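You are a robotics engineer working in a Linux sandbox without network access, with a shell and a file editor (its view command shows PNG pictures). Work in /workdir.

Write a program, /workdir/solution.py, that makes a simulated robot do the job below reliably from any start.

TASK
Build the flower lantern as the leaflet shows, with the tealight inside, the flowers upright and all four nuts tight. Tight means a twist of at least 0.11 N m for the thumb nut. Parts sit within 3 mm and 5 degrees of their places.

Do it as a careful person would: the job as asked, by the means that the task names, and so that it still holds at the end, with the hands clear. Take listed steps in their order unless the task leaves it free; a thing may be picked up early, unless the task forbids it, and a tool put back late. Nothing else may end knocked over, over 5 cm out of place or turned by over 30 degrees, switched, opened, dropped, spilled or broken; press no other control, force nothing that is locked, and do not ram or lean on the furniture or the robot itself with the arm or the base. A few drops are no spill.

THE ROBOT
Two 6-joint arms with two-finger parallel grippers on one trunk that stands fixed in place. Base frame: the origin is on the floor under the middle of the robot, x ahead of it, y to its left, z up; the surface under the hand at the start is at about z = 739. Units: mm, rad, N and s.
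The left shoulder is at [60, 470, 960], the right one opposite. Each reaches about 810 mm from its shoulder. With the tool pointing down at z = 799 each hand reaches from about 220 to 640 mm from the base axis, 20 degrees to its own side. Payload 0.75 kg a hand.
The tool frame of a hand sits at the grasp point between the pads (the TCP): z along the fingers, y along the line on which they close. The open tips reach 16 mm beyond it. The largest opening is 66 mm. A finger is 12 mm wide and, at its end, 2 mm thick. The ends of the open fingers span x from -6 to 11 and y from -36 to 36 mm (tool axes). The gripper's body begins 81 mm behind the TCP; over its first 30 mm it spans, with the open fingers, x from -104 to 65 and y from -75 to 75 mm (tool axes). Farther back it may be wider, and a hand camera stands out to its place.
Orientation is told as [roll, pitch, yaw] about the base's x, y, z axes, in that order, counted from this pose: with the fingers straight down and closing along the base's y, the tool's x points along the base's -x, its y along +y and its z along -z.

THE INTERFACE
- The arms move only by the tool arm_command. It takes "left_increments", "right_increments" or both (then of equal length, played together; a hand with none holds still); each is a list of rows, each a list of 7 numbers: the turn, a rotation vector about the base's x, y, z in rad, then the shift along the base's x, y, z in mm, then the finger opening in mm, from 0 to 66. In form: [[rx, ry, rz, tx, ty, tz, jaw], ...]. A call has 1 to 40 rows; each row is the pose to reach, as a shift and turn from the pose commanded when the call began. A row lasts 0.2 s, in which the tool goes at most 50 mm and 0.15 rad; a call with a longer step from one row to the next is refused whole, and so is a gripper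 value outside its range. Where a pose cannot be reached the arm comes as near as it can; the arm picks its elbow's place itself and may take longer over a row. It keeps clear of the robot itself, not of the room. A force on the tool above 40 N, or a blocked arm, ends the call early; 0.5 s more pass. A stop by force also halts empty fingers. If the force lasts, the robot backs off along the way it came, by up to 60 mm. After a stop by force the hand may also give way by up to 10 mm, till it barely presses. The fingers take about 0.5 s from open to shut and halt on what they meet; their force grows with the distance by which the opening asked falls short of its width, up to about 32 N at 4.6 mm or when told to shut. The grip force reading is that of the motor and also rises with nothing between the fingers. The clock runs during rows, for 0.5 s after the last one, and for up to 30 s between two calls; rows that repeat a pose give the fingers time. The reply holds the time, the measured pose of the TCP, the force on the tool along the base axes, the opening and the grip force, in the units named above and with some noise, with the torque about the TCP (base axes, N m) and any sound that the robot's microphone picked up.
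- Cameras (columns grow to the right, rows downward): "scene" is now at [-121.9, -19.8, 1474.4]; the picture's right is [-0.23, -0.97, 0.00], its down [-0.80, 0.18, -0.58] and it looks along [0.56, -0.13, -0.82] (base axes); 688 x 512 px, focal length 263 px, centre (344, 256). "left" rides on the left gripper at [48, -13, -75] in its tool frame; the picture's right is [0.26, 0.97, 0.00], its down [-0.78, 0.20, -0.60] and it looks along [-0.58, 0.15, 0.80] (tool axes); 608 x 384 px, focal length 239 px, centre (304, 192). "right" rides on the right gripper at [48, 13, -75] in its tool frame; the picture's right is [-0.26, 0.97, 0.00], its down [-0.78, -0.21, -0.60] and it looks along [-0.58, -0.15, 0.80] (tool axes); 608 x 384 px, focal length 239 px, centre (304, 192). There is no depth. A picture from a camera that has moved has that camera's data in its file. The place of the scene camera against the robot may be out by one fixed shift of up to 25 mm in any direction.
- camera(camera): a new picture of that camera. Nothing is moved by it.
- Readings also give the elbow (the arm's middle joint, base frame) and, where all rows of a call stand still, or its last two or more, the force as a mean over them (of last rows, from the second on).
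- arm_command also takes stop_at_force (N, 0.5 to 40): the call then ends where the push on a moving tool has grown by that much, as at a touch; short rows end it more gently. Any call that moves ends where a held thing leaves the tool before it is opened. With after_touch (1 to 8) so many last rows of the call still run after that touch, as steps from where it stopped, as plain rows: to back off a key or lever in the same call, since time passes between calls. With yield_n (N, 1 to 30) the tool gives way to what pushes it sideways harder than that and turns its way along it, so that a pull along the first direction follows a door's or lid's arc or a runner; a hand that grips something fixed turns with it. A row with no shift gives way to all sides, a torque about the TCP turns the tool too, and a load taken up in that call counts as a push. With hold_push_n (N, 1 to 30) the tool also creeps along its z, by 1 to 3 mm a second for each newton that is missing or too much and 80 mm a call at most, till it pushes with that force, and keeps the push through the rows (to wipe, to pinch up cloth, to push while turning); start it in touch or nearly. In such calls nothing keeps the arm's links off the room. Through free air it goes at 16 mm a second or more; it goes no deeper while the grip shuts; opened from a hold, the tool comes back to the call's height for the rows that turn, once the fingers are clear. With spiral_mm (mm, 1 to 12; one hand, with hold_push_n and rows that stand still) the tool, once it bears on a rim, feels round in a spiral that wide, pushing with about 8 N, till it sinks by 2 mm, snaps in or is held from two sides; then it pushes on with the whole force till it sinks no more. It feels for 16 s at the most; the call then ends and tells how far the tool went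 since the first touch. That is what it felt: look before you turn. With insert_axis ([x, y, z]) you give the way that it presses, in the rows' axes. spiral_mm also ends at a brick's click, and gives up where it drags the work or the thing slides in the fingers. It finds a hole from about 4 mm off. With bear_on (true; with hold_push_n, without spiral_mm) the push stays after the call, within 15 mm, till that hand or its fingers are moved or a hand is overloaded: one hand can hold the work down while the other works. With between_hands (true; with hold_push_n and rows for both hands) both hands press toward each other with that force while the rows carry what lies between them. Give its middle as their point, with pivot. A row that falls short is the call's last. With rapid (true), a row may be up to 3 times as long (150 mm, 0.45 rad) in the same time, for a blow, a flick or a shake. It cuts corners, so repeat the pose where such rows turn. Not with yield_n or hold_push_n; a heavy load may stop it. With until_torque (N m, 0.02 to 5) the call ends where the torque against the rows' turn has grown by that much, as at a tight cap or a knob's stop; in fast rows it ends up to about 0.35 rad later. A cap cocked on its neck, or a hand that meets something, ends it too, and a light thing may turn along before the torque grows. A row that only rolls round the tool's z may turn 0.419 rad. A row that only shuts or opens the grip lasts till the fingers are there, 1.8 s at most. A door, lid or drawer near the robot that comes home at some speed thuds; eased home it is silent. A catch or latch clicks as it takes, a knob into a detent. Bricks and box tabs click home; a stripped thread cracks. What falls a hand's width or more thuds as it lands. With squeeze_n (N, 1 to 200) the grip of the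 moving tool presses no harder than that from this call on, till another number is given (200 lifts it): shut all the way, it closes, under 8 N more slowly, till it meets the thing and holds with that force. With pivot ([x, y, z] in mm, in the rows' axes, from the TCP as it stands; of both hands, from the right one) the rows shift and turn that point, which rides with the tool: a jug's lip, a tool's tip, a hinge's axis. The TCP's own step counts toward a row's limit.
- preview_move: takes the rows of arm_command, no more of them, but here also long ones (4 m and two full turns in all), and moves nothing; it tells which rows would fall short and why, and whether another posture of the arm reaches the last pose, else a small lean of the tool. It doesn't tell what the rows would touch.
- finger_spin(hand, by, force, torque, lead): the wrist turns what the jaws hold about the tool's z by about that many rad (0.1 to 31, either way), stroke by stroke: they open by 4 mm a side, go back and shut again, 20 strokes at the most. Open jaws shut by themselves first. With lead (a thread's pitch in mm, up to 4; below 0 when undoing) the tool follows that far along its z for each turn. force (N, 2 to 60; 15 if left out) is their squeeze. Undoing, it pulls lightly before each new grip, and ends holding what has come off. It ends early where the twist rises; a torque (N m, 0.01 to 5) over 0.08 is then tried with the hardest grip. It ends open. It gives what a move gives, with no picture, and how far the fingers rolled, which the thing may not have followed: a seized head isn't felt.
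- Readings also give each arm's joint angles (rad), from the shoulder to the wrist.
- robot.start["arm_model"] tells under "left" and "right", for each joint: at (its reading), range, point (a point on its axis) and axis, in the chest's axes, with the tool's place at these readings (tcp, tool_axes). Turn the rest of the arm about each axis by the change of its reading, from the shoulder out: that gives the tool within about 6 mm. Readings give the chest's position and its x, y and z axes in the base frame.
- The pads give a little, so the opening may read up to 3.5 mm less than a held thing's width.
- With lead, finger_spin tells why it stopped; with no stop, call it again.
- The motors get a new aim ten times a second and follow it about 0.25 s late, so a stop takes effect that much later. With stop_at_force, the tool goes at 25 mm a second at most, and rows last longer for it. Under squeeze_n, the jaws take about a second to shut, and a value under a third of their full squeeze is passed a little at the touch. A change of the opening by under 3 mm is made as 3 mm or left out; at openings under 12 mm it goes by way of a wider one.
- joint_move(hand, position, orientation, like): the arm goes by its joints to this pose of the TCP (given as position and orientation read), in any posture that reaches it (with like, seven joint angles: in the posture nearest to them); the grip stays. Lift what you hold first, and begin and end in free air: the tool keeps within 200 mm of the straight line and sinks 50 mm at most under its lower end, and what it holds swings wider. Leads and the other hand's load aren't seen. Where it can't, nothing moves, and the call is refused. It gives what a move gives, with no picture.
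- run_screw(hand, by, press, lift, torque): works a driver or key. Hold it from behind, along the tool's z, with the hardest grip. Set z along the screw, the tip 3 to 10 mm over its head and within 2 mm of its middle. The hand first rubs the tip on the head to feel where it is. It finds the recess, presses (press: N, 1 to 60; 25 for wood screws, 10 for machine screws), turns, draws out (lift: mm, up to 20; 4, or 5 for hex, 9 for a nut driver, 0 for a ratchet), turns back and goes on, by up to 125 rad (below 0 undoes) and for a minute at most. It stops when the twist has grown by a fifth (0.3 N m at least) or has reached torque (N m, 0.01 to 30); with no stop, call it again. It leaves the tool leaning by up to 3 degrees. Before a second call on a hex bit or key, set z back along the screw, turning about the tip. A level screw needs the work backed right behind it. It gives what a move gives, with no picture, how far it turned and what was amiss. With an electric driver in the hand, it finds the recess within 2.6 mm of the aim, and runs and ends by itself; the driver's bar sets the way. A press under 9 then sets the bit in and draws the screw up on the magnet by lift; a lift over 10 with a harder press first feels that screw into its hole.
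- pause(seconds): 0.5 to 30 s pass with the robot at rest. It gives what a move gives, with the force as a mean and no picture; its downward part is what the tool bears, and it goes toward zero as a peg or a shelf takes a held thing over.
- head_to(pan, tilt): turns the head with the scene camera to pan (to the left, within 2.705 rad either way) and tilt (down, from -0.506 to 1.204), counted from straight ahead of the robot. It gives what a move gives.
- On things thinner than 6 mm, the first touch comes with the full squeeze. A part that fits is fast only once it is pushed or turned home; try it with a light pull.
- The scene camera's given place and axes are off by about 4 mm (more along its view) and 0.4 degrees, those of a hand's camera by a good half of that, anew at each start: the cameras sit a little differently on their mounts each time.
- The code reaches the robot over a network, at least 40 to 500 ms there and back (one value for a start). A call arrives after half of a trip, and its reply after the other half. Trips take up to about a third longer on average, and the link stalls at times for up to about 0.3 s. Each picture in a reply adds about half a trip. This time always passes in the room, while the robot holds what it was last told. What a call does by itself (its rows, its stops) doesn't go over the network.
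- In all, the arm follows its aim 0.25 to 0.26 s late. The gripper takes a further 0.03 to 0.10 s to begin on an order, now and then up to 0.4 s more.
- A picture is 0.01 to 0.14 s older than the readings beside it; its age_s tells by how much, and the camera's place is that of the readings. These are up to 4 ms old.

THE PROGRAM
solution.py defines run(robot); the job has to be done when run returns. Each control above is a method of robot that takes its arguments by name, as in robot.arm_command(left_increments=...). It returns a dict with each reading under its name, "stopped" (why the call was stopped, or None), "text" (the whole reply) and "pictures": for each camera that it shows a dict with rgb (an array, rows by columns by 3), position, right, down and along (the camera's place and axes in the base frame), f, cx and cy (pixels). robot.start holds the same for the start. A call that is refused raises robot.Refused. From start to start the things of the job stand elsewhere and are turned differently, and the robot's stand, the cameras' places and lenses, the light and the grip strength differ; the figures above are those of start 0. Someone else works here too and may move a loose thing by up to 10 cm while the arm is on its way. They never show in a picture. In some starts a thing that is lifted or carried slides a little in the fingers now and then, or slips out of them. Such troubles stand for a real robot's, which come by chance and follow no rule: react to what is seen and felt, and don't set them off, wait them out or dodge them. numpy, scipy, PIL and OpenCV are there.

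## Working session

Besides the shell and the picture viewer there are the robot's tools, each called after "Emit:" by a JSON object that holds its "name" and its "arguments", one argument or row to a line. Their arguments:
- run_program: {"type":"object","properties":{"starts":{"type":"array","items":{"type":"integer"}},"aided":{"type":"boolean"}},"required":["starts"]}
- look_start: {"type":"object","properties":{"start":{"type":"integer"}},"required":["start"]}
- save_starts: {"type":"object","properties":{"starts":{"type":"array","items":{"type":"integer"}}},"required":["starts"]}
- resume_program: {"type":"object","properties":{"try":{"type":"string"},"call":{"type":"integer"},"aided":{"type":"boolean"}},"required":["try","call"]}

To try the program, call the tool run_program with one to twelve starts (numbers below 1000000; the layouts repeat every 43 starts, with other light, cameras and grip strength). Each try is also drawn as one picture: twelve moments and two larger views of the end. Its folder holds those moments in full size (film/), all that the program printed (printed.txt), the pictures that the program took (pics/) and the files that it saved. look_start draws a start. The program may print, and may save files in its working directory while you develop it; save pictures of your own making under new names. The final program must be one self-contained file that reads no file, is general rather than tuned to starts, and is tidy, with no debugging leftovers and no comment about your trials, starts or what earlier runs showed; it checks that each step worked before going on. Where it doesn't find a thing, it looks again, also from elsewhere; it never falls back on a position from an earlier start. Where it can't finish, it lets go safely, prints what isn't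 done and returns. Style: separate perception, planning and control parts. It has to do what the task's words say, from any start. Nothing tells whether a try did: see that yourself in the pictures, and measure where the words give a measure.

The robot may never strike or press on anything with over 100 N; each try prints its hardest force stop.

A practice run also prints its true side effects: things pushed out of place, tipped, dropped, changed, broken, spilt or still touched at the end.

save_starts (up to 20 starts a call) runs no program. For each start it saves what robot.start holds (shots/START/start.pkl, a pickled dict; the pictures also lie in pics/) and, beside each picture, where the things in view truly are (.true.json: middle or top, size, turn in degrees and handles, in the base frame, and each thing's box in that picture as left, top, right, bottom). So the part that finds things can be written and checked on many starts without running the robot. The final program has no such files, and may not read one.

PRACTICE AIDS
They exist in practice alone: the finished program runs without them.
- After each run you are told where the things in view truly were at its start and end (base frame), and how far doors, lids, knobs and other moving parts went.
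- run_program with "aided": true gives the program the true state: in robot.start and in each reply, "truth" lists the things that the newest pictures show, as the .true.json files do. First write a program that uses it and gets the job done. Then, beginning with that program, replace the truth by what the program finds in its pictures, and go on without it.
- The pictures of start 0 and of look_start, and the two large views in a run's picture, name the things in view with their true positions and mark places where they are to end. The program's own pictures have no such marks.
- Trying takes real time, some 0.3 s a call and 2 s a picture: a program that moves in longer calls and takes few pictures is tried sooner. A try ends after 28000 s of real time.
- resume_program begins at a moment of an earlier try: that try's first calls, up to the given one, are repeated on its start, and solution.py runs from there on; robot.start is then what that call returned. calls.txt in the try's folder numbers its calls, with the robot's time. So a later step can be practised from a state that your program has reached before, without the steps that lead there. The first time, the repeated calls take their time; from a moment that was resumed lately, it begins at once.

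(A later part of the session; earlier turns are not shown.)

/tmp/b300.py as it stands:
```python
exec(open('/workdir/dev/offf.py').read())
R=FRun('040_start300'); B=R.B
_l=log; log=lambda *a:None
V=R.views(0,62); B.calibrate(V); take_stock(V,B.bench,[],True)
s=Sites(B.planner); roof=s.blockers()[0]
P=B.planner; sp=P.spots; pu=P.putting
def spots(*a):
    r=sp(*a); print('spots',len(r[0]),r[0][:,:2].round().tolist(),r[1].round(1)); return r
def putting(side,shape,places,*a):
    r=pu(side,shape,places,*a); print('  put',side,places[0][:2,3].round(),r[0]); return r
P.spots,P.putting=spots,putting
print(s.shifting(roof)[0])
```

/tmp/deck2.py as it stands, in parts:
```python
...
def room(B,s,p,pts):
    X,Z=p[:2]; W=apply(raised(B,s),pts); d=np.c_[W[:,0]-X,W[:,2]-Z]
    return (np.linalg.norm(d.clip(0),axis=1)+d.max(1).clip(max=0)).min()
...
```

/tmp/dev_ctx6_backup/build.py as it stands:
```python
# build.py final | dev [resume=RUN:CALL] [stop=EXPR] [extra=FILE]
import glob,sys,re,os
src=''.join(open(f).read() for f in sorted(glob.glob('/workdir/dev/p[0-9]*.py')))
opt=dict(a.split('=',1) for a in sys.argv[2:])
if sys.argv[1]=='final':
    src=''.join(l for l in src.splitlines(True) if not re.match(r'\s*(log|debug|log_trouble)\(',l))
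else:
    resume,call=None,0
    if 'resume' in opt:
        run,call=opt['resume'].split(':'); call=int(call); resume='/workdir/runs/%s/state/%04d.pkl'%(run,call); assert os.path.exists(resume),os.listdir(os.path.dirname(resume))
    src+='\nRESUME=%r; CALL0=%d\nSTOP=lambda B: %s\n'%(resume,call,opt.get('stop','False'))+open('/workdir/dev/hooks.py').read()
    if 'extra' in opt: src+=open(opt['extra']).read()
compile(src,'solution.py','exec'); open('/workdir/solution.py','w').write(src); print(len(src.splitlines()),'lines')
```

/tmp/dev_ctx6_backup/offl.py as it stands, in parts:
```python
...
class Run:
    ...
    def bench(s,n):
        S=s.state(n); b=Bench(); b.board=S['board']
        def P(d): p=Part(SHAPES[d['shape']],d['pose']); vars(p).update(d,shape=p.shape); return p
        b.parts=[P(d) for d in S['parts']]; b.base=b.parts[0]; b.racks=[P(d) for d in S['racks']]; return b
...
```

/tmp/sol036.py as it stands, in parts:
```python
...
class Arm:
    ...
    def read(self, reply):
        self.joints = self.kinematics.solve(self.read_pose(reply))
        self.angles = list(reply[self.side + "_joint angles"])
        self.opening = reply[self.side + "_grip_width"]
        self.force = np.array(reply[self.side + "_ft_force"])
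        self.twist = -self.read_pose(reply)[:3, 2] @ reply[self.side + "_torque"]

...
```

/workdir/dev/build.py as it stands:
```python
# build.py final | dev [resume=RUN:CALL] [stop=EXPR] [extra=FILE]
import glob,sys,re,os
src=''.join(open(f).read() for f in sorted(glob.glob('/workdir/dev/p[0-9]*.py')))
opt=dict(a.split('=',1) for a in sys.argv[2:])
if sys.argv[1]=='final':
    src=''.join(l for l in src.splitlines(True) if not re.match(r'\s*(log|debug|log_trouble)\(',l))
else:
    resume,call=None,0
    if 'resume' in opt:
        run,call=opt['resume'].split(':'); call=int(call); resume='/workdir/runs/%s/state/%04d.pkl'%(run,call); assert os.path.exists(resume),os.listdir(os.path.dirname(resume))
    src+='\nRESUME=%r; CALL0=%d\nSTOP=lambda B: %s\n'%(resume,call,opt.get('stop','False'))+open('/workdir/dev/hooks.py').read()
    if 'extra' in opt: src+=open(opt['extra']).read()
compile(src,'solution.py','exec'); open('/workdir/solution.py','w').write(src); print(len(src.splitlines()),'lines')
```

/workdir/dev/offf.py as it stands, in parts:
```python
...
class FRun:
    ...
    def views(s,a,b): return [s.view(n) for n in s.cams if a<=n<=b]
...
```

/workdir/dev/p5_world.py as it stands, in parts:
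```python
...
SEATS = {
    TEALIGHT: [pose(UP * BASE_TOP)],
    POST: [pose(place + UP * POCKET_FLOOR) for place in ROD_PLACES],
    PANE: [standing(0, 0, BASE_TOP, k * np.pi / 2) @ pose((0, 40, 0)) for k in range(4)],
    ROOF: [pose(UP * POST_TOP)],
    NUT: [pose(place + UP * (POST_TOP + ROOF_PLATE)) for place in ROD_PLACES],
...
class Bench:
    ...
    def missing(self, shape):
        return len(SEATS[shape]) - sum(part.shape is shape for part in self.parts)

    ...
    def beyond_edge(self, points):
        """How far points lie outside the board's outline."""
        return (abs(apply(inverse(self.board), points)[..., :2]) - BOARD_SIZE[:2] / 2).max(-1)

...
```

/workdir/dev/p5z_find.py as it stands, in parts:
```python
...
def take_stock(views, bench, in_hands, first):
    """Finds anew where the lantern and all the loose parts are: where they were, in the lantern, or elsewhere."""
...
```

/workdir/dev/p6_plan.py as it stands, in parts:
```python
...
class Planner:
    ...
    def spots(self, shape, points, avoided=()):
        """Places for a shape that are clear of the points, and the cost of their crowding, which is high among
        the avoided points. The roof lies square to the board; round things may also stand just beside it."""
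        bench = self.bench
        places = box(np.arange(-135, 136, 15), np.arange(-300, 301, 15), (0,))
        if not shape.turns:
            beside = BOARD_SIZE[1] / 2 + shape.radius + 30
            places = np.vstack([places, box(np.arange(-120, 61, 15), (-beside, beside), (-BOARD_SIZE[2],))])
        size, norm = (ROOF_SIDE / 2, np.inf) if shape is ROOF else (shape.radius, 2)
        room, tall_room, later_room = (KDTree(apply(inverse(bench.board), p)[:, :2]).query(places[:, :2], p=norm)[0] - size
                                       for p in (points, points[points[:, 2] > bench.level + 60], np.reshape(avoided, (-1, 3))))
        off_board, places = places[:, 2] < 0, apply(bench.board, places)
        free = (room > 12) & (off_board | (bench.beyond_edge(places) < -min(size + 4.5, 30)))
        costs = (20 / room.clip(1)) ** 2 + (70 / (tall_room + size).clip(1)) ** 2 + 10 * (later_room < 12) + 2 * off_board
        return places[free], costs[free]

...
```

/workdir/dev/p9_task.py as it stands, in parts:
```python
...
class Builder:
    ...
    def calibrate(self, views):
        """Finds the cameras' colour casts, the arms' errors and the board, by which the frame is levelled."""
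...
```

```bash
cd /workdir && python3 - <<'E'
from dev.sub import sub
sub('p6_plan.py','''        free = (room > 12) & (off_board | (bench.beyond_edge(places) < -min(size + 4.5, 30)))
''','''        borne = off_board | (bench.beyond_edge(places) < -min(size + 4.5, 30))
        free = borne & (room > np.clip(room[borne].max() - 4, 4, 12))
''')
E
export OMP_NUM_THREADS=1 OPENBLAS_NUM_THREADS=1; python3 /tmp/b300.py | head -12; cat /tmp/ps.sh; cat dev/plansim.py; nproc
```

```text
spots 12 [[365.0, -352.0], [365.0, -337.0], [365.0, -322.0], [365.0, -307.0], [365.0, -292.0], [365.0, -277.0], [365.0, -262.0], [365.0, -247.0], [365.0, -232.0], [366.0, 143.0], [380.0, -247.0], [395.0, -247.0]] [ 3.1  3.1  3.1  3.1  3.1 13.2 13.2 13.3 15.9 14.6 13.4 13.4]
  put right [ 365. -352.] 0.19710410660527125
  put right [ 365. -352.] 0.10618521972270098
  put right [ 365. -352.] 0.11827944823480492
  put right [ 365. -352.] 0.10939882339863162
3.3795795967255065
export OMP_NUM_THREADS=1 OPENBLAS_NUM_THREADS=1; cd /workdir; A=("$@"); h=$(( (${#A[@]}+1)/2 ))
(python3 dev/plansim.py ${A[@]:0:$h} > /tmp/a.txt 2>&1 &  python3 dev/plansim.py ${A[@]:$h} > /tmp/b.txt 2>&1; wait); cat /tmp/a.txt /tmp/b.txt | sed 's/DRAG/D/g; s/nut/n/g; s/N N/NN/g; s/N N/NN/g; s/no way was found to//; s/\.00//g; s/^\([0-9]*\) ([^)]*) ([^)]*)/\1/'| cut -c1-330
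# offline: planning on true layouts with teleporting hands
exec(open('/workdir/dev/lib.py').read())
from tab import truth
NAMES={'lantern base':BASE,'battery tealight':TEALIGHT,'lantern roof':ROOF,'grooved post':POST,'flower pane':PANE,'thumb nut':NUT}
VERB='-v' in sys.argv
def log(*a):
    if VERB: print('   ',*a)
rng=np.random.default_rng(0)
class FakeArm:
    def __init__(s,r,side): s.side=side; s.kinematics=Kinematics((60,470*SIDES[side],960),np.eye(4))
Arm=FakeArm
class Hand:
    def __init__(s,arm,planner): s.side=arm.side; s.planner=planner; s.bench=planner.bench; s.part=None
    def park(s): pass
    def inspect(s,*a): pass
    def take(s,part,grip):
        t=s.planner.taking(s.side,part,grip,s.planner.obstacles(part))[1]; assert t is not None
        s.part,s.grip,s.held=part,grip,grip.held; s.tilt=np.degrees(np.arccos(-t[2,2]))
    def placing(s,places): return places[0]
    def put(s,places):
        tool=s.planner.putting(s.side,s.part.shape,places,s.held,s.grip.width,s.planner.obstacles(s.part))[1]; s.part.pose=tool@s.held
        s.part.pose=shifted(at_rest(s.part,places[0][2,3]),np.r_[rng.normal(size=2)*1.5,0]); ACT.append(s.side[0]+':'+s.part.shape.name[:3]+'(%.0f,%.0f)'%(s.tilt,np.degrees(s.grip.tilt))); s.part=None
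    def build(s,seat):
        p=s.part; p.seat=seat; p.pose=s.bench.seat_pose(p.shape,seat); p.tight=True; s.part=None
        ACT.append(p.shape.name[0].upper() if p.shape is not PANE else 'F')
        s.bench.move_base(moved(s.bench.base.pose,rng.normal(size=6)*np.array([1,1,0,0,0,0.01])*(3 if p.shape is NUT else 1)))
    def drag(s,grip,route):
        T=T0=s.bench.base.pose
        for st in np.diff(route,axis=0): T=trailing(T,grip,st)
        s.bench.move_base(moved(T,rng.normal(size=6)*[2,2,0,0,0,0.03])); ACT.append('%s:DRAG(%d,%d,%d)'%(s.side[0],*s.bench.base.pose[:2,3],np.degrees(wrap(yaw_of(T)-yaw_of(T0)))))
def layout(n):
    T=truth(n); B=Builder(None); bench=B.bench
    b=[t for t in T if 'board' in t['name']]
    c=b[0]['centre'] if b else [min(t['centre'][0] for t in T if 'post' in t['name'])-25,max(t['centre'][1] for t in T if 'post' in t['name'])-275]
    bench.board=standing(c[0],c[1],750.4)
    for t in T:
        sh=NAMES.get(t['name'])
        if sh is None: continue
        R=rot_z(np.radians(t['yaw'])); tl=np.radians(t['tilt'])
        if not sh.turns and 0.1<tl<3: R=rot(tl*np.cross(UP,bench.outward(np.array(t['centre'])))) if tl<1.4 else rot_z(np.pi*('-f' in sys.argv))@R@rot_x(tl)
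        if not sh.turns and tl>=3: R=rot_x(np.pi)
        P=pose(t['centre']-R@sh.middle,R)
        if sh.turns: P[2,3]=750.4
        if sh is BASE: bench.base.pose=P
        else: bench.parts.append(Part(sh,P))
        if sh is PANE: bench.racks.append(Part(RACK,P))
    if bench.missing(NUT): bench.parts.append(Part(NUT,standing(c[0]-100,c[1]-120,750.4) if n!=3 else standing(504,-323,750.4)))
    return B
MAPS=[]
def drawmap(b,text):
    im=np.full((300,480,3),255,np.uint8); f=lambda p:np.int32(np.c_[240-(p[:,1]-b.board[1,3])*0.6,150-(p[:,0]-b.board[0,3])*0.6])
    cv2.polylines(im,[f(apply(b.board,np.array([[150,320,0],[-150,320,0],[-150,-320,0],[150,-320,0]])))],True,(0,0,0))
    for p in b.parts+b.racks: cv2.fillConvexPoly(im,cv2.convexHull(f(p.skin)),{BASE:(0,80,160),ROOF:(0,160,0),NUT:(0,200,255),PANE:(255,0,255),TEALIGHT:(200,200,0)}.get(p.shape,(90,90,90)))
    for s in (1,-1): cv2.circle(im,tuple(map(int,f(np.array([[60,470*s,0]]))[0])),int(585*.6),(255,0,0))
    cv2.putText(im,text,(4,16),0,0.6,(0,0,255),2); return im
if __name__=='__main__':
  for n in [int(a) for a in sys.argv[1:] if a.isdigit()] or range(43):
    B=layout(n); ACT=[]; t=time.time(); err=''; p0=B.bench.base.pose[:2,3].copy()
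    try:
        for k in range(45):
            if not B.undone(): break
            B.step()
    except Trouble as e:
        err='!!!! '+str(e); P=B.planner
        for p in B.bench.loose():
            if p.shape.name in str(e):
                o=P.obstacles(p); ok=lambda o:[(s[0],round(np.degrees(g.tilt))) for s in SIDES for g in GRIPS[p.shape] if P.taking(s,p,g,o)[0]<np.inf]
                rough=[(s[0],round(np.degrees(g.tilt))) for s in SIDES for g in GRIPS[p.shape] if P.rough_costs(s,p.pose@symmetries(p.shape)@g.tool,[LIFT*UP],STAND_OFF).min()<np.inf]
                err+='\n      %s takes %d alone %d rough %s'%(txt(p.pose),len(ok(o)),len(ok(o[:1]+1000)),rough[:1]+rough[-1:])
        if '-m' in sys.argv: MAPS.append(drawmap(B.bench,str(n)))
    print(n,'(%d,%d) (%d,%d)'%(*B.bench.board[:2,3],*p0),' '.join(ACT).replace('P P P P','PPPP').replace('F F F F','FFFF'),err,'UNDONE' if B.undone() else '','%.0fs'%(time.time()-t),flush=True)
  if MAPS: mont(MAPS,'/tmp/map%s.png'%sys.argv[-1],4)
1
```

```bash
cd /workdir; sed -n 85,92p dev/p8_skills.py; sed -n 106,190p dev/p8_skills.py; cat > /tmp/pp.py <<'E'
import sys,glob,os,cv2,numpy as np
run=sys.argv[1]; a,b=int(sys.argv[2]),int(sys.argv[3]); d='/workdir/runs/'+run
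cams=[int(l.split()[0]) for l in open(d+'/calls.txt') if l.split()[-1]=='camera']
pics=sorted((int(os.path.basename(f).split('_')[0]),os.path.getmtime(f),f) for f in glob.glob(d+'/pics/*.png') if not os.path.basename(f).startswith('000_'))
ims=[]
for n,p in zip(cams,pics):
    if a<=n<=b:
        im=cv2.imread(p[2]); im=((im/255.)**0.7*255).astype(np.uint8); im=cv2.resize(im,(426,269),interpolation=cv2.INTER_AREA); cv2.putText(im,str(n)+' '+os.path.basename(p[2]),(4,16),0,0.5,(0,255,255),1); ims.append(im)
while len(ims)%3: ims.append(np.zeros_like(ims[0]))
cv2.imwrite(sys.argv[4] if len(sys.argv)>4 else '/tmp/o.png',np.vstack([np.hstack(ims[k:k+3]) for k in range(0,len(ims),3)]))
E
python3 /tmp/pp.py 040_start300 212 232 /tmp/o1.png; python3 /tmp/pp.py 040_start305 100 120 /tmp/o2.png; python3 -c "
import cv2,numpy as np; cv2.imwrite('/tmp/o.png',np.vstack([cv2.imread('/tmp/o1.png'),cv2.imread('/tmp/o2.png')]))"
```

```text
        if fit.seen > 60:
            if fit.support < (0.35 if np.linalg.norm((fit.pose - part.pose)[:3, 3]) < shift else 0.5):
                raise Trouble(f"the {part.shape.name} is not where it was")
            part.pose = fit.pose

    def locate_lantern(self, shift, pivot=None, swing=0.0):
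        """Corrects the lantern's pose by the last view; it may have swung about a pivot.
        The little that shows past the held roof only serves as a check."""
        axes, shape = held[:3, :3], self.part.shape
        point = apply(held, self.grip.point) * [1, 0, 1]
        axes = turn_between(axes[:, 2], unit(axes[:, 2] * [1, 0, 1])) @ axes
        if shape in (POST, PANE):
            axes = axes @ rot_z(-wrap(np.arctan2(axes[1, 0], axes[1, 1]), np.pi))
        return pose(point, axes) @ pose(-self.grip.point)

    def feel_held(self, pivoted=False):
        """Looks how the held part lies between the pads."""
        fit = fit_held(self.part.shape, self.squared(self.held), self.look(), pivoted)
        log("   held", mm(difference(fit.pose, self.held)), "%.2f %d" % (fit.support, fit.seen))
        debug(self.view, self.part.shape, fit.pose, (), True, (), fit.support)
        if fit.support < (0.22 if self.part.shape is NUT else 0.35) or not self.holds(self.grip.width):
            raise Trouble(f"the {self.part.shape.name} isn't seen between the fingers")
        self.hold_at(fit.pose)

    def hold_at(self, held):
        """Notes the held part's pose in the tool's frame, and which grip that is if a nut has turned."""
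        self.held = held
        if self.part.shape is NUT and held[:3, 2] @ self.grip.held[:3, 2] < 0.98:
            self.grip = max(GRIPS[NUT], key=lambda grip: held[:3, 2] @ grip.held[:3, 2])
        self.carry()

    # ---- taking and putting

    def holds(self, width):
        return -max(3.8, 0.15 * width) < self.arm.opening - width < 1.5 and self.arm.opening > 1.2

    def shut_on(self, shape, width):
        self.arm.set_jaw(0, squeeze_n=GENTLE_SQUEEZE if shape is TEALIGHT else FULL_SQUEEZE)
        log("   width", self.arm.opening)
        if not self.holds(width):
            raise Trouble(f"the grip missed the {shape.name}")

    def grasp(self, part, grip, tool):
        """Looks at the part from near and shuts the fingers on it; returns where the tool was to be for that."""
        arm, in_part, middle = self.arm, inverse(part.pose) @ tool, part.middle
        arm.jaw = grip.opening
        self.travel(backed(tool, STAND_OFF))
        self.look()
        self.locate(part)
        ideal = part.pose @ in_part
        may_turn = part.shape.turns or self.planner.clearance(ideal, grip.opening, self.planner.obstacles(part)) > 1.5
        tool = ideal if may_turn else shifted(tool, part.middle - middle)
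        arm.line(backed(tool, 22))
        arm.line(backed(tool, 5), 60)
        arm.settle(tool, across=1.0, along=1.0, angle=0.02, tries=6)
        log("   at grip", mm(arm.miss(tool, (0, 0, 0))))
        self.shut_on(part.shape, grip.width)
        return ideal

    def take(self, part, grip):
        arm = self.arm
        tool = self.grasp(part, grip, self.planner.taking(self.side, part, grip, self.planner.obstacles(part))[1])
        self.part, self.grip = part, grip
        self.held = self.squared(inverse(arm.tool) @ tool @ grip.held)
        into = np.kron(np.eye(2), arm.tool[:3, :3].T)
        spread = into @ spread_of([1.5, 1.5, 0.5], [0.005, 0.005, 0.02]) @ into.T
        fit = fit_shape(part.shape, self.held, spread, [self.look()], self.bench.others(part), held=True)
        log("   gripped", mm(difference(fit.pose, self.held)), "%.2f %d" % (fit.support, fit.seen))
        self.held, gripped = fit.pose, self.view
        arm.line(raised(arm.tool, LIFT), 60)
        self.feel_held()
        if part.shape is NUT:
            reversal = signs_of_reversal(gripped, gripped.tool @ fit.pose) + signs_of_reversal(self.view, part.pose)
            log("   reversal %.2f" % reversal)
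            if reversal > 0:
                self.hold_at(self.held @ pose(UP * NUT_HEIGHT, rot_y(np.pi)))

    def press(self, T, depth):
        """Goes down to depth below T, or bears on what is in the way; returns how far above T the tool then is."""
        self.arm.line(raised(T, -depth), 20, bearing=True)
        self.carry()
        return self.arm.tool[2, 3] - T[2, 3]

    def let_go(self):
        self.arm.relax()
        self.carry()
        self.arm.set_jaw(self.arm.opening + 1 + RELEASE)
        self.part = None
        self.arm.line(self.planner.drawn_in(self.side, raised(self.arm.tool, STAND_OFF)), 60)

    def ways_held(self):
        """The poses in the tool's frame to plan with: as the part is held and, if that is near enough, as it was to be."""
        off = difference(*(held @ pose(self.grip.point) for held in (self.held, self.grip.held)))
```

View /tmp/o.png

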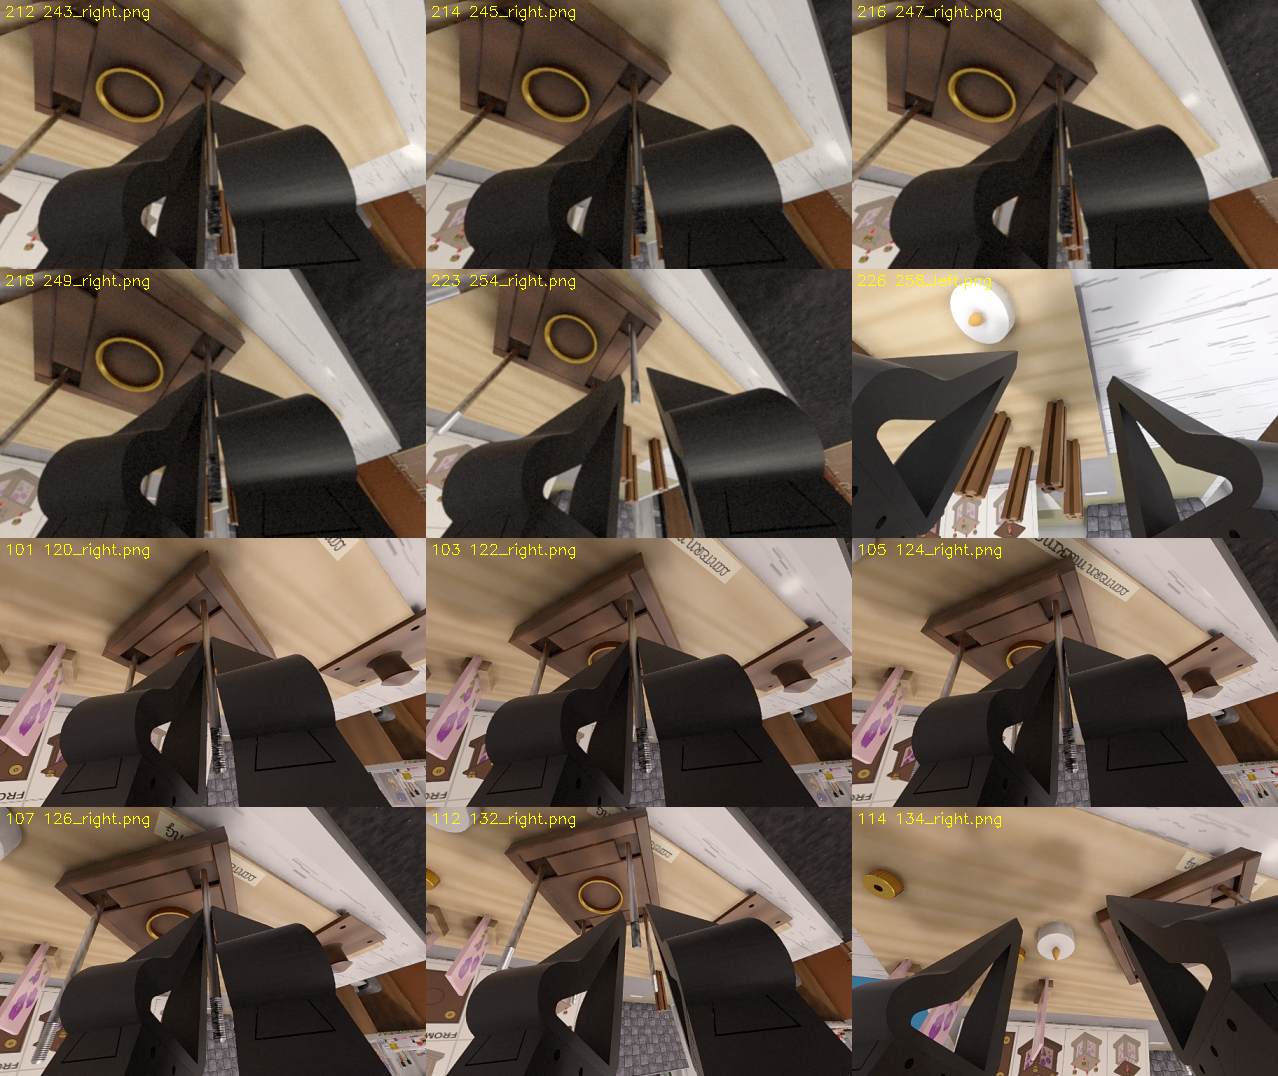

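```bash
cd /workdir && python3 /tmp/pp.py 040_start301 622 644 /tmp/o1.png; python3 /tmp/pp.py 040_start301 698 708 /tmp/o2.png; python3 /tmp/pp.py 040_start301 905 918 /tmp/o3.png; python3 -c "
import cv2,numpy as np; cv2.imwrite('/tmp/o.png',np.vstack([cv2.imread('/tmp/o%d.png'%k) for k in (1,2,3)]))"; python3 /tmp/pp.py 040_start304 565 582 /tmp/o1.png; python3 /tmp/pp.py 040_start308 410 424 /tmp/o2.png; python3 /tmp/pp.py 040_start308 835 850 /tmp/o3.png; python3 /tmp/pp.py 040_start305 1005 1022 /tmp/o4.png; python3 -c "
import cv2,numpy as np; cv2.imwrite('/tmp/ob.png',np.vstack([cv2.imread('/tmp/o%d.png'%k) for k in (1,2,3,4)]))"
```

```text
(no output)
```

View /tmp/o.png

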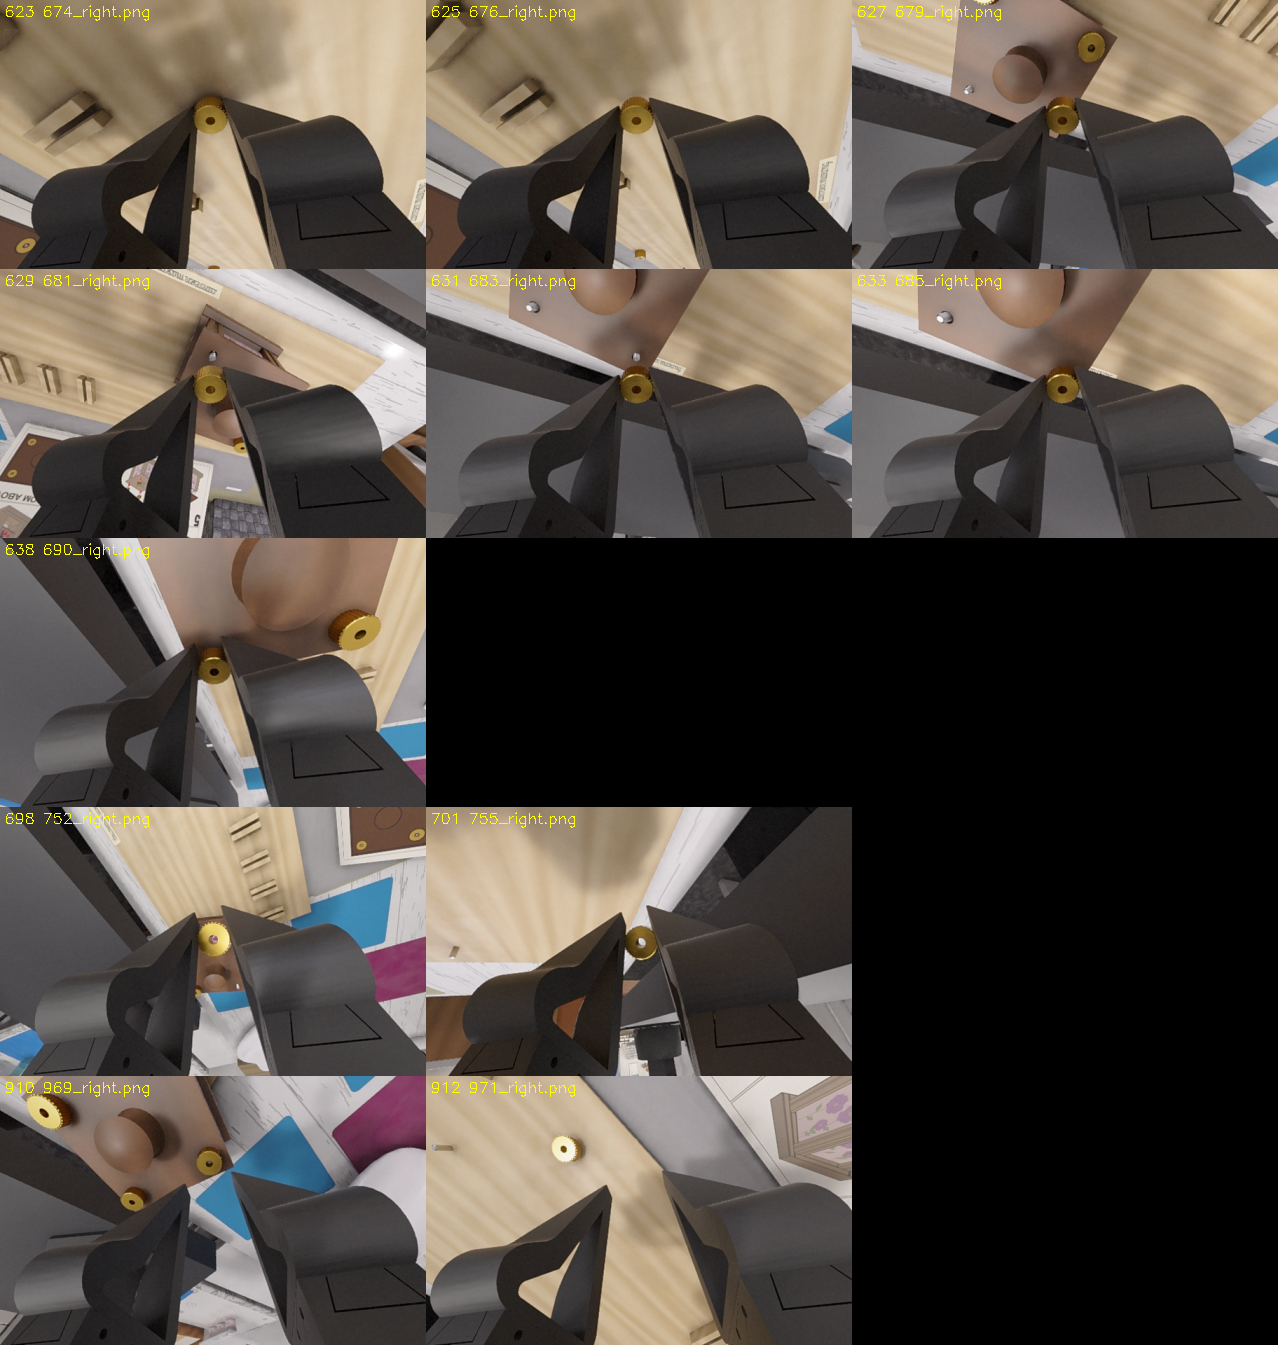

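View /tmp/ob.png

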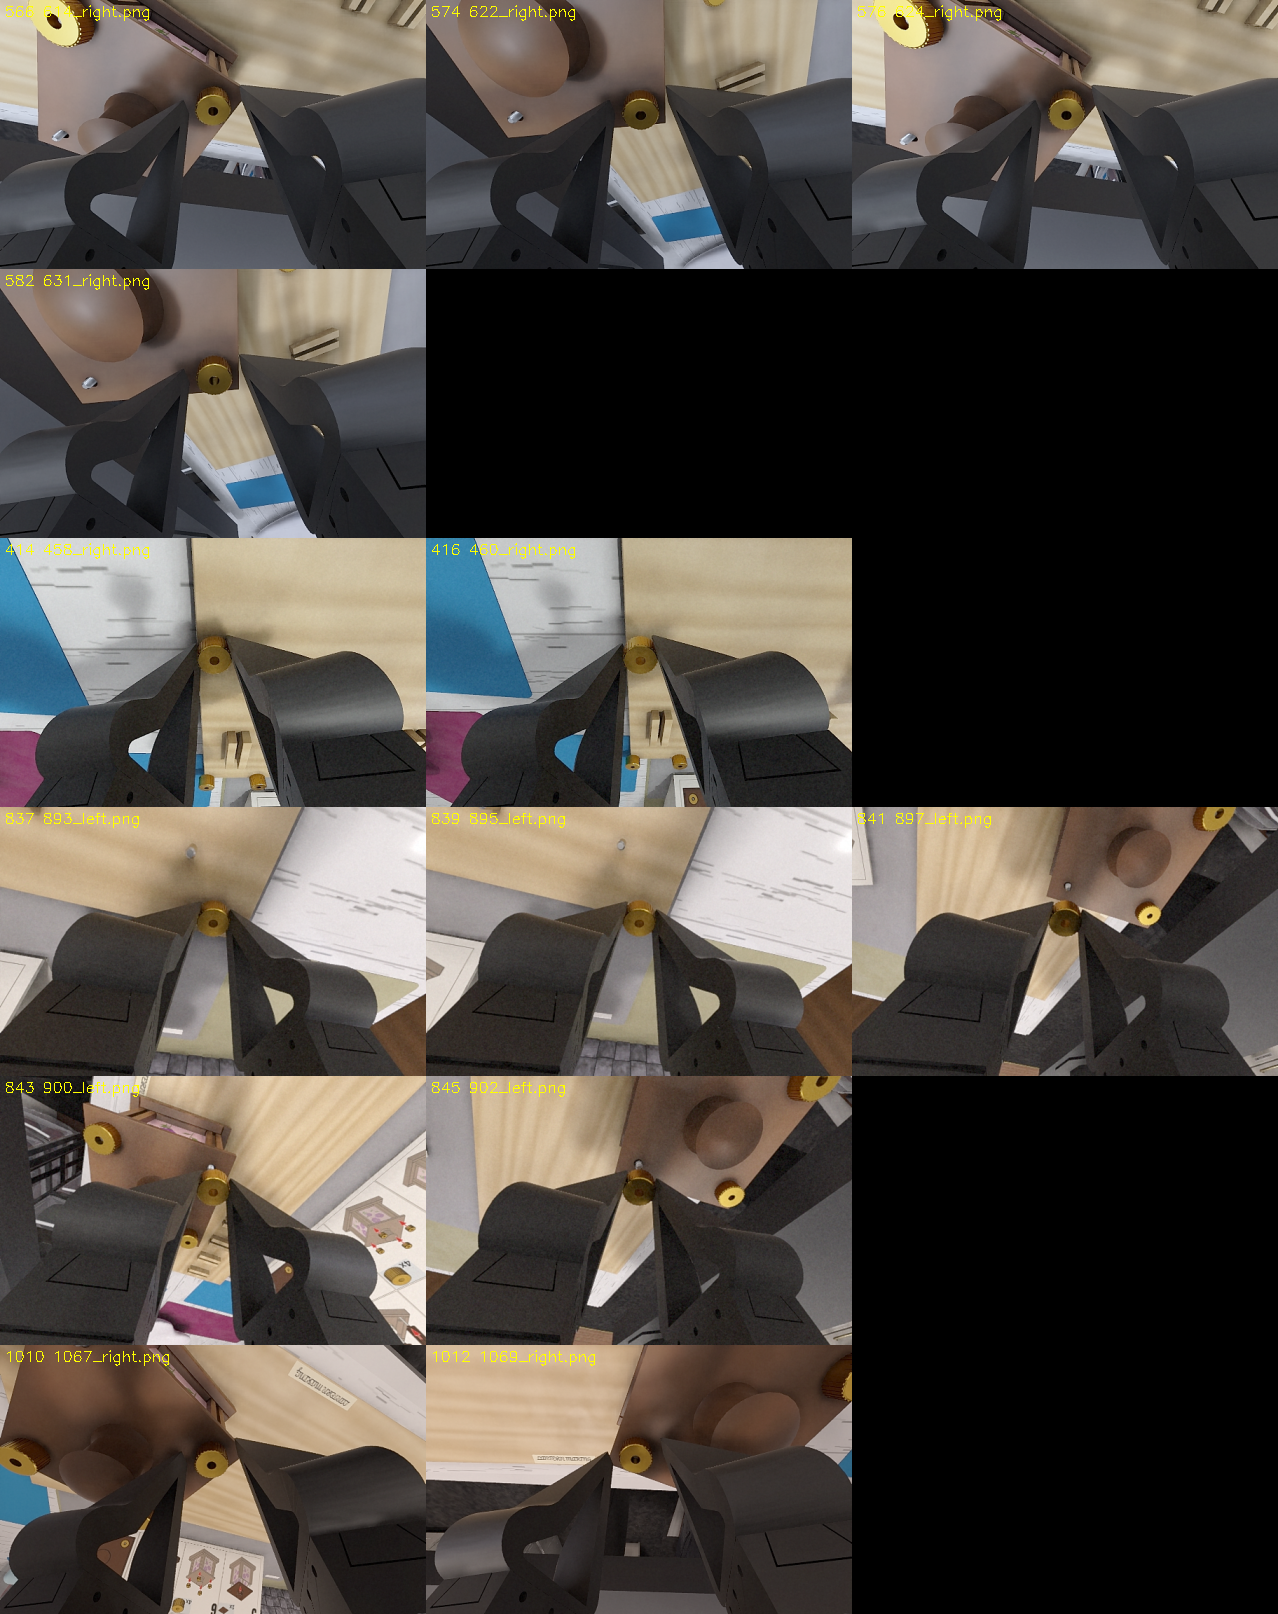

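```bash
cd /workdir && grep -n "def set_jaw" -A14 dev/p7_arm.py; grep -n "def send" -A32 dev/p7_arm.py; for f in $(grep -l "grip missed the nut" runs/03[5689]*/log.txt); do echo $f; grep -B5 -m2 "grip missed the nut" $f | grep -E "width|gap|settled|at grip|locate" | cut -c1-150; done; sed -n 578,592p runs/040_start304/calls.txt; python3 /tmp/pp.py 040_start304 574 592
```

```text
139:    def set_jaw(self, opening, **options):
140-        self.jaw = float(np.clip(opening, 0, FULL_OPENING))
141-        self.roll(0, **options)
142-
143-    def follow(self, poses, speed=200, bearing=False):
144-        self.send(self.commands(self.postures(poses), speed), bearing)
145-
146-    def line(self, T, speed=100, bearing=False):
147-        self.follow(between(self.tool, T), speed, bearing)
148-
149-    def miss(self, T, point):
150-        """By what shift of the point (given in the tool's frame) and what turn the tool misses T."""
151-        return difference(T @ pose(point), self.tool @ pose(point))
152-
153-    def settle(self, T, point=(0, 0, 0), across=0.5, along=1.5, angle=0.012, tries=4, bearing=False):
117:    def send(self, commands, bearing=False):
118-        """Plays commanded joint angles; bearing tells that the tool may press on something at their end."""
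119-        before, passed = self.joints, np.vstack([self.command, commands])
120-        for first in range(0, len(commands), 38):
121-            stopped = self.play([self.kinematics.forward(q) for q in commands[first:first + 38]])
122-            if stopped:
123-                raise Trouble(f"the {self.side} arm was stopped: {stopped}")
124-        if not bearing:
125-            went, last, strain = self.joints - before, passed[-1] - passed[max(len(passed) - 3, 0)], self.strain()
126-            expected = np.where((abs(went) > 0.004) & (went * last > 0), np.sign(went), strain.clip(-1, 1))
127-            self.bias += 0.3 * ((strain - expected) * self.band(self.joints)[1]).clip(-0.01, 0.01)
128-
129-    def relax(self):
130-        """Takes back what the commands lie beyond the thing that the tool bears on."""
131-        middle, half = self.band(self.joints)
132-        self.play([self.kinematics.forward(q) for q in self.ramp(middle + 0.5 * half * self.strain().clip(-1, 1))])
133-
134-    def roll(self, angle, pace=0.4, sink=0.0, **options):
135-        """Turns the wrist alone, by pace a row, while the command sinks by sink."""
136-        shares = np.linspace(0, 1, 2 + int(abs(angle) / pace))[1:]
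137-        return self.play([raised(self.order @ pose(axes=rot_z(share * angle)), -share * sink) for share in shares], **options)
138-
139-    def set_jaw(self, opening, **options):
140-        self.jaw = float(np.clip(opening, 0, FULL_OPENING))
141-        self.roll(0, **options)
142-
143-    def follow(self, poses, speed=200, bearing=False):
144-        self.send(self.commands(self.postures(poses), speed), bearing)
145-
146-    def line(self, T, speed=100, bearing=False):
147-        self.follow(between(self.tool, T), speed, bearing)
148-
149-    def miss(self, T, point):
runs/036_start152/log.txt
 563  905    locate nut (214.5 -113.3 745.2 yaw -0.8 tilt 43.5) [ -1.8   0.1  -1.4   0.6 118.7 -17.6] 0.60 300
 565  909    at grip [-10.3  -1.7 -16.9 -37.3  23.2 -10.8]
 566  910    width 0.0
runs/036_start153/log.txt
 527  730    locate nut (429.0 -252.8 748.3 yaw -0.0 tilt 0.1) [ -0.1  -0.3   0.3 -13.6 -11.8   0. ] 0.93 306
 532  735    at grip [ 0.1 -0.3  0.9  0.7  0.2  1.9]
 533  736    width 0.0
runs/036_start41/log.txt
 674  883    locate nut (404.8 -174.1 754.4 yaw -0.0 tilt 0.1) [ -0.2  -0.3  -0.3 -37.9 -10.    0. ] 0.95 299
 677  887    at grip [-0.  -0.5  0.  -1.2  2.8  1. ]
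 678  888    width 0.0
runs/039_start139/log.txt
1004 1342    nut gap -3.64 [ 4.2 -6.5 -2. ] 0.44 [-2.04  0.08 22.15]
1008 1345    settled [-1.6 -1.   2.   0.8 12.7  0. ] [-1.3  1.  -0.8  2.7 -3.1  2.3]
1009 1346    width 0.0
578 816.2 s arm_command
579 817.1 s arm_command
580 818.1 s arm_command
581 819.5 s arm_command
582 819.6 s camera
583 823.1 s arm_command
584 823.2 s camera
585 824.2 s arm_command
586 825.2 s arm_command
587 828.6 s arm_command
588 829.6 s arm_command
589 830.6 s arm_command
590 830.7 s camera
591 834.2 s arm_command
592 834.3 s camera
```

```bash
cd /workdir && sed -n 352,378p runs/040_start304/calls.txt | tr '\n' ';'; python3 /tmp/pp.py 040_start304 355 384
```

```text
352 493.2 s arm_command;353 495.1 s arm_command;354 496.7 s arm_command;355 497.6 s arm_command;356 498.6 s arm_command;357 500.4 s arm_command;358 500.7 s camera;359 506.8 s arm_command;360 509.8 s arm_command;361 509.9 s camera;362 511.4 s arm_command;363 512.9 s arm_command;364 513.7 s arm_command;365 514.7 s arm_command;366 515.6 s arm_command;367 516.4 s arm_command;368 517.2 s arm_command;369 518.3 s arm_command;370 522.3 s arm_command;371 524.8 s arm_command;372 526.6 s arm_command;373 526.7 s camera;374 528.4 s arm_command;375 528.5 s camera;376 530.8 s arm_command;377 530.9 s camera;378 533.4 s arm_command;
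```

View /tmp/o.png

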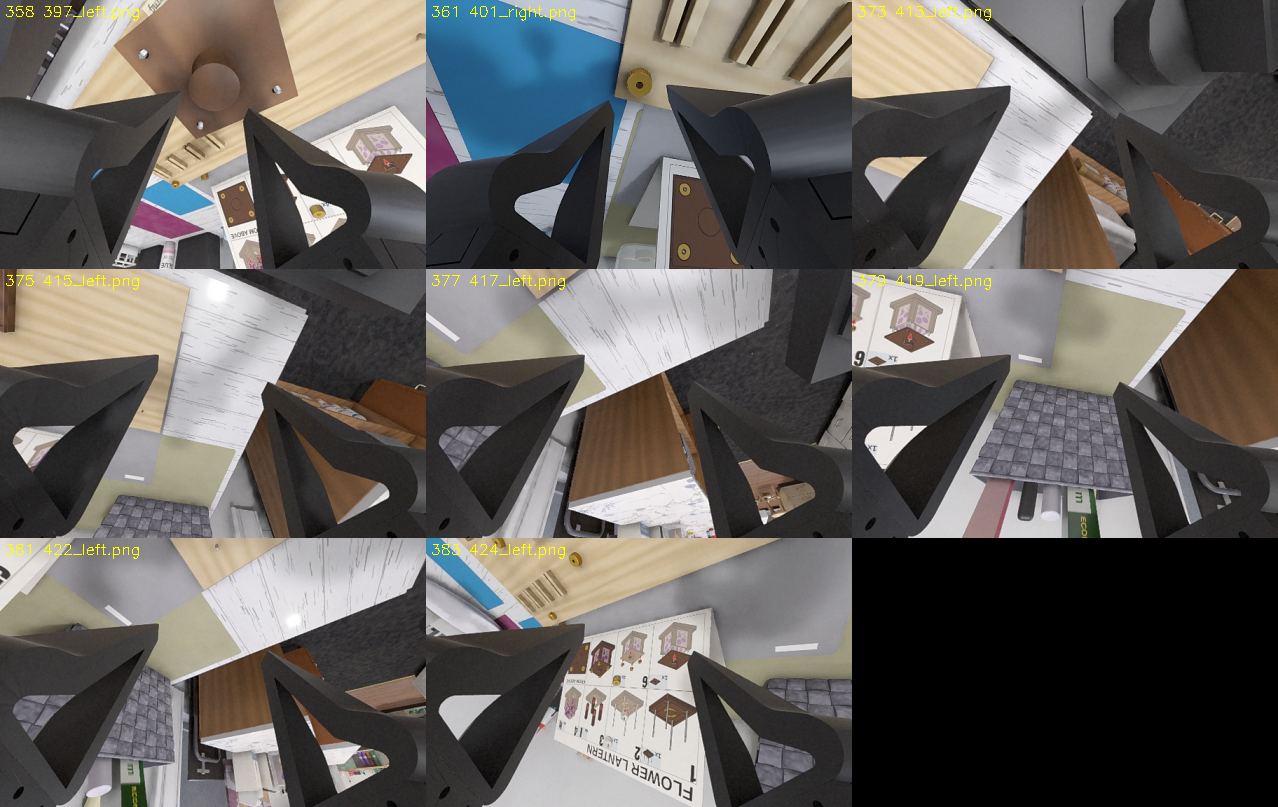

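```bash
cd /workdir && export OMP_NUM_THREADS=1 OPENBLAS_NUM_THREADS=1; cat > /tmp/c.py <<'E'
exec(open('/workdir/dev/offf.py').read())
for run in sys.argv[1:]:
    R=FRun(run); B=R.B; L=[]
    log=lambda *a:L.append(' '.join(map(str,a)))
    V=R.views(0,62); B.calibrate(V); take_stock(V,B.bench,[],True)
    print(run,{s.name:B.bench.missing(s) for s in SEATS},[l.split()[0][0]+l.split()[-2] for l in L if float(l.split()[-2])>0.4])
E
python3 /tmp/c.py 040_start304 040_start305 040_start301 040_start308; timeout 400 python3 dev/plansim.py 42 11 12 13 14 15 16 17 18 19 20 21 22 | cut -c1-220
```

```text
040_start304 {'tealight': 0, 'post': 0, 'pane': 0, 'roof': 0, 'nut': 0} ['l0.89', 'r0.89', 'p0.86', 'p0.81', 'p0.83', 'p0.84', 'p0.93', 'p0.51', 'p0.87', 'p0.92', 'p0.50', 'p0.48', 'p0.87', 'n0.99', 'n0.89', 'n0.93', 'n0.84', 't0.96']
040_start305 {'tealight': 0, 'post': 0, 'pane': 0, 'roof': 0, 'nut': 0} ['l0.88', 'r0.93', 'p0.84', 'p0.66', 'p0.79', 'p0.62', 'p0.46', 'p0.84', 'p0.79', 'p0.66', 'p0.62', 'p0.46', 'p0.89', 'p0.85', 'p0.90', 'p0.54', 'p0.87', 'n0.98', 'n0.96', 'n0.88', 'n0.87', 't0.93']
040_start301 {'tealight': 0, 'post': 0, 'pane': 0, 'roof': 0, 'nut': 0} ['l0.84', 'r0.89', 'p0.79', 'p0.73', 'p0.75', 'p0.77', 'p0.82', 'p0.46', 'p0.41', 'p0.91', 'p0.92', 'p0.43', 'p0.86', 'n0.97', 'n0.98', 'n0.95', 'n0.88', 't0.85']
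040_start308 {'tealight': 0, 'post': 0, 'pane': 0, 'roof': 0, 'nut': 0} ['l0.88', 'r0.90', 'p0.86', 'p0.85', 'p0.83', 'p0.79', 'p0.93', 'p0.89', 'p0.86', 'p0.62', 'p0.62', 'p0.89', 'n0.99', 'n0.96', 'n0.79', 'n0.85', 't0.88']
42 (475,-70) (513,-101) l:roo(5,5) r:DRAG(394,-20,-6) T PPPP r:DRAG(392,-138,0) FFFF R N N l:nut(10,-10) N l:nut(20,-20) N   27s
11 (475,-70) (525,-70) r:nut(0,0) r:nut(5,-5) r:DRAG(403,-128,-8) l:tea(28,50) T P l:pos(0,0) P l:pos(5,5) P l:pos(20,20) P FFFF R N N N N   38s
12 (475,30) (451,27) r:tea(10,10) T PPPP r:nut(0,0) r:nut(0,0) r:DRAG(390,-91,0) FFFF R N N r:nut(10,-80) N r:nut(40,-40) N   33s
13 (525,-70) (575,-70) l:roo(0,0) r:nut(0,0) r:DRAG(455,-49,-45) T r:roo(30,30) l:DRAG(453,31,1) PPPP r:nut(0,0) r:nut(0,0) r:DRAG(452,-168,0) FFFF R N N N N   36s
14 (425,30) (369,18) T PPPP r:DRAG(350,-40,0) FFFF R N N N r:nut(40,-40) N   22s
15 (375,-70) (425,-70) l:roo(0,0) r:DRAG(304,-9,8) T PPPP FFFF R N N N r:nut(10,-80) N   23s
16 (425,30) (357,-24) T PPPP FFFF R N N N l:nut(20,-20) r:nut(10,-10) N   35s
17 (475,-20) (494,-40) l:DRAG(392,36,-17) T PPPP r:nut(0,0) r:DRAG(393,-106,0) FFFF R N N N r:nut(2,-40) N   23s
18 (425,30) (475,30) r:nut(0,0) r:DRAG(352,-9,-18) T PPPP r:DRAG(351,-52,0) FFFF R N N N N   33s
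19 (425,-70) (435,-98) r:DRAG(356,2,6) T PPPP FFFF R N N N r:nut(40,-40) N   20s
20 (425,-20) (427,-33) r:nut(12,-50) r:DRAG(341,-53,3) T PPPP FFFF R N N N N   25s
21 (375,-20) (425,-20) r:nut(0,0) r:nut(0,0) r:DRAG(302,-44,-39) T PPPP FFFF R N N N N   31s
22 (425,-70) (475,-70) l:roo(0,0) l:tea(0,0) T r:DRAG(355,11,3) PPPP r:DRAG(352,-83,0) FFFF R N N N N   26s
/workdir/dev/plansim.py:18: RuntimeWarning: invalid value encountered in arccos
  s.part,s.grip,s.held=part,grip,grip.held; s.tilt=np.degrees(np.arccos(-t[2,2]))
```

```bash
cd /workdir && export OMP_NUM_THREADS=1 OPENBLAS_NUM_THREADS=1; timeout 300 python3 dev/smoke.py 42 2>&1 | tail -3; python3 dev/build.py final; python3 dev/lint.py; diff keep040/solution.py solution.py; mkdir -p keep041; cp dev/p[0-9]*.py solution.py keep041/
```

```text
42 [] calls 519 sim 978 31s
2526 lines
unused local match total
unused local step_costs row
919a920,922
> FINGER_TINT = np.array([1.05, 1.0, 0.96], np.float32)
> 
> 
921c924,926
<     """The gains that make the pale, nearly grey things in one camera's views neutral."""
---
>     """The gains that make the pale, nearly grey things in one camera's views neutral.
>     The hand's own dark fingers give the first guess, so that the board's pale wood doesn't pass for grey."""
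>     fingers = np.vstack([cv2.blur(view.rgb.astype(np.float32), (5, 5))[::4, ::4][view.free[::4, ::4] == 0] for view in views])
924,925c929,930
<     gains = np.ones(3, np.float32)
<     for allowed in (0.25, 0.12, 0.08):
---
>     gains = FINGER_TINT / np.median(fingers, 0)
>     for allowed in (0.12, 0.08, 0.08):
1076c1081
<         accept(shape, fit, bench, 0.65 if on_leaflet else 0.45 if shape is NUT else 0.48)
---
>         accept(shape, fit, bench, 0.65 if on_leaflet else {ROOF: 0.38, NUT: 0.45}.get(shape, 0.48))
1369c1374,1375
<         free = (room > 12) & (off_board | (bench.beyond_edge(places) < -min(size + 4.5, 30)))
---
>         borne = off_board | (bench.beyond_edge(places) < -min(size + 4.5, 30))
>         free = borne & (room > np.clip(room[borne].max() - 4, 4, 12))
```

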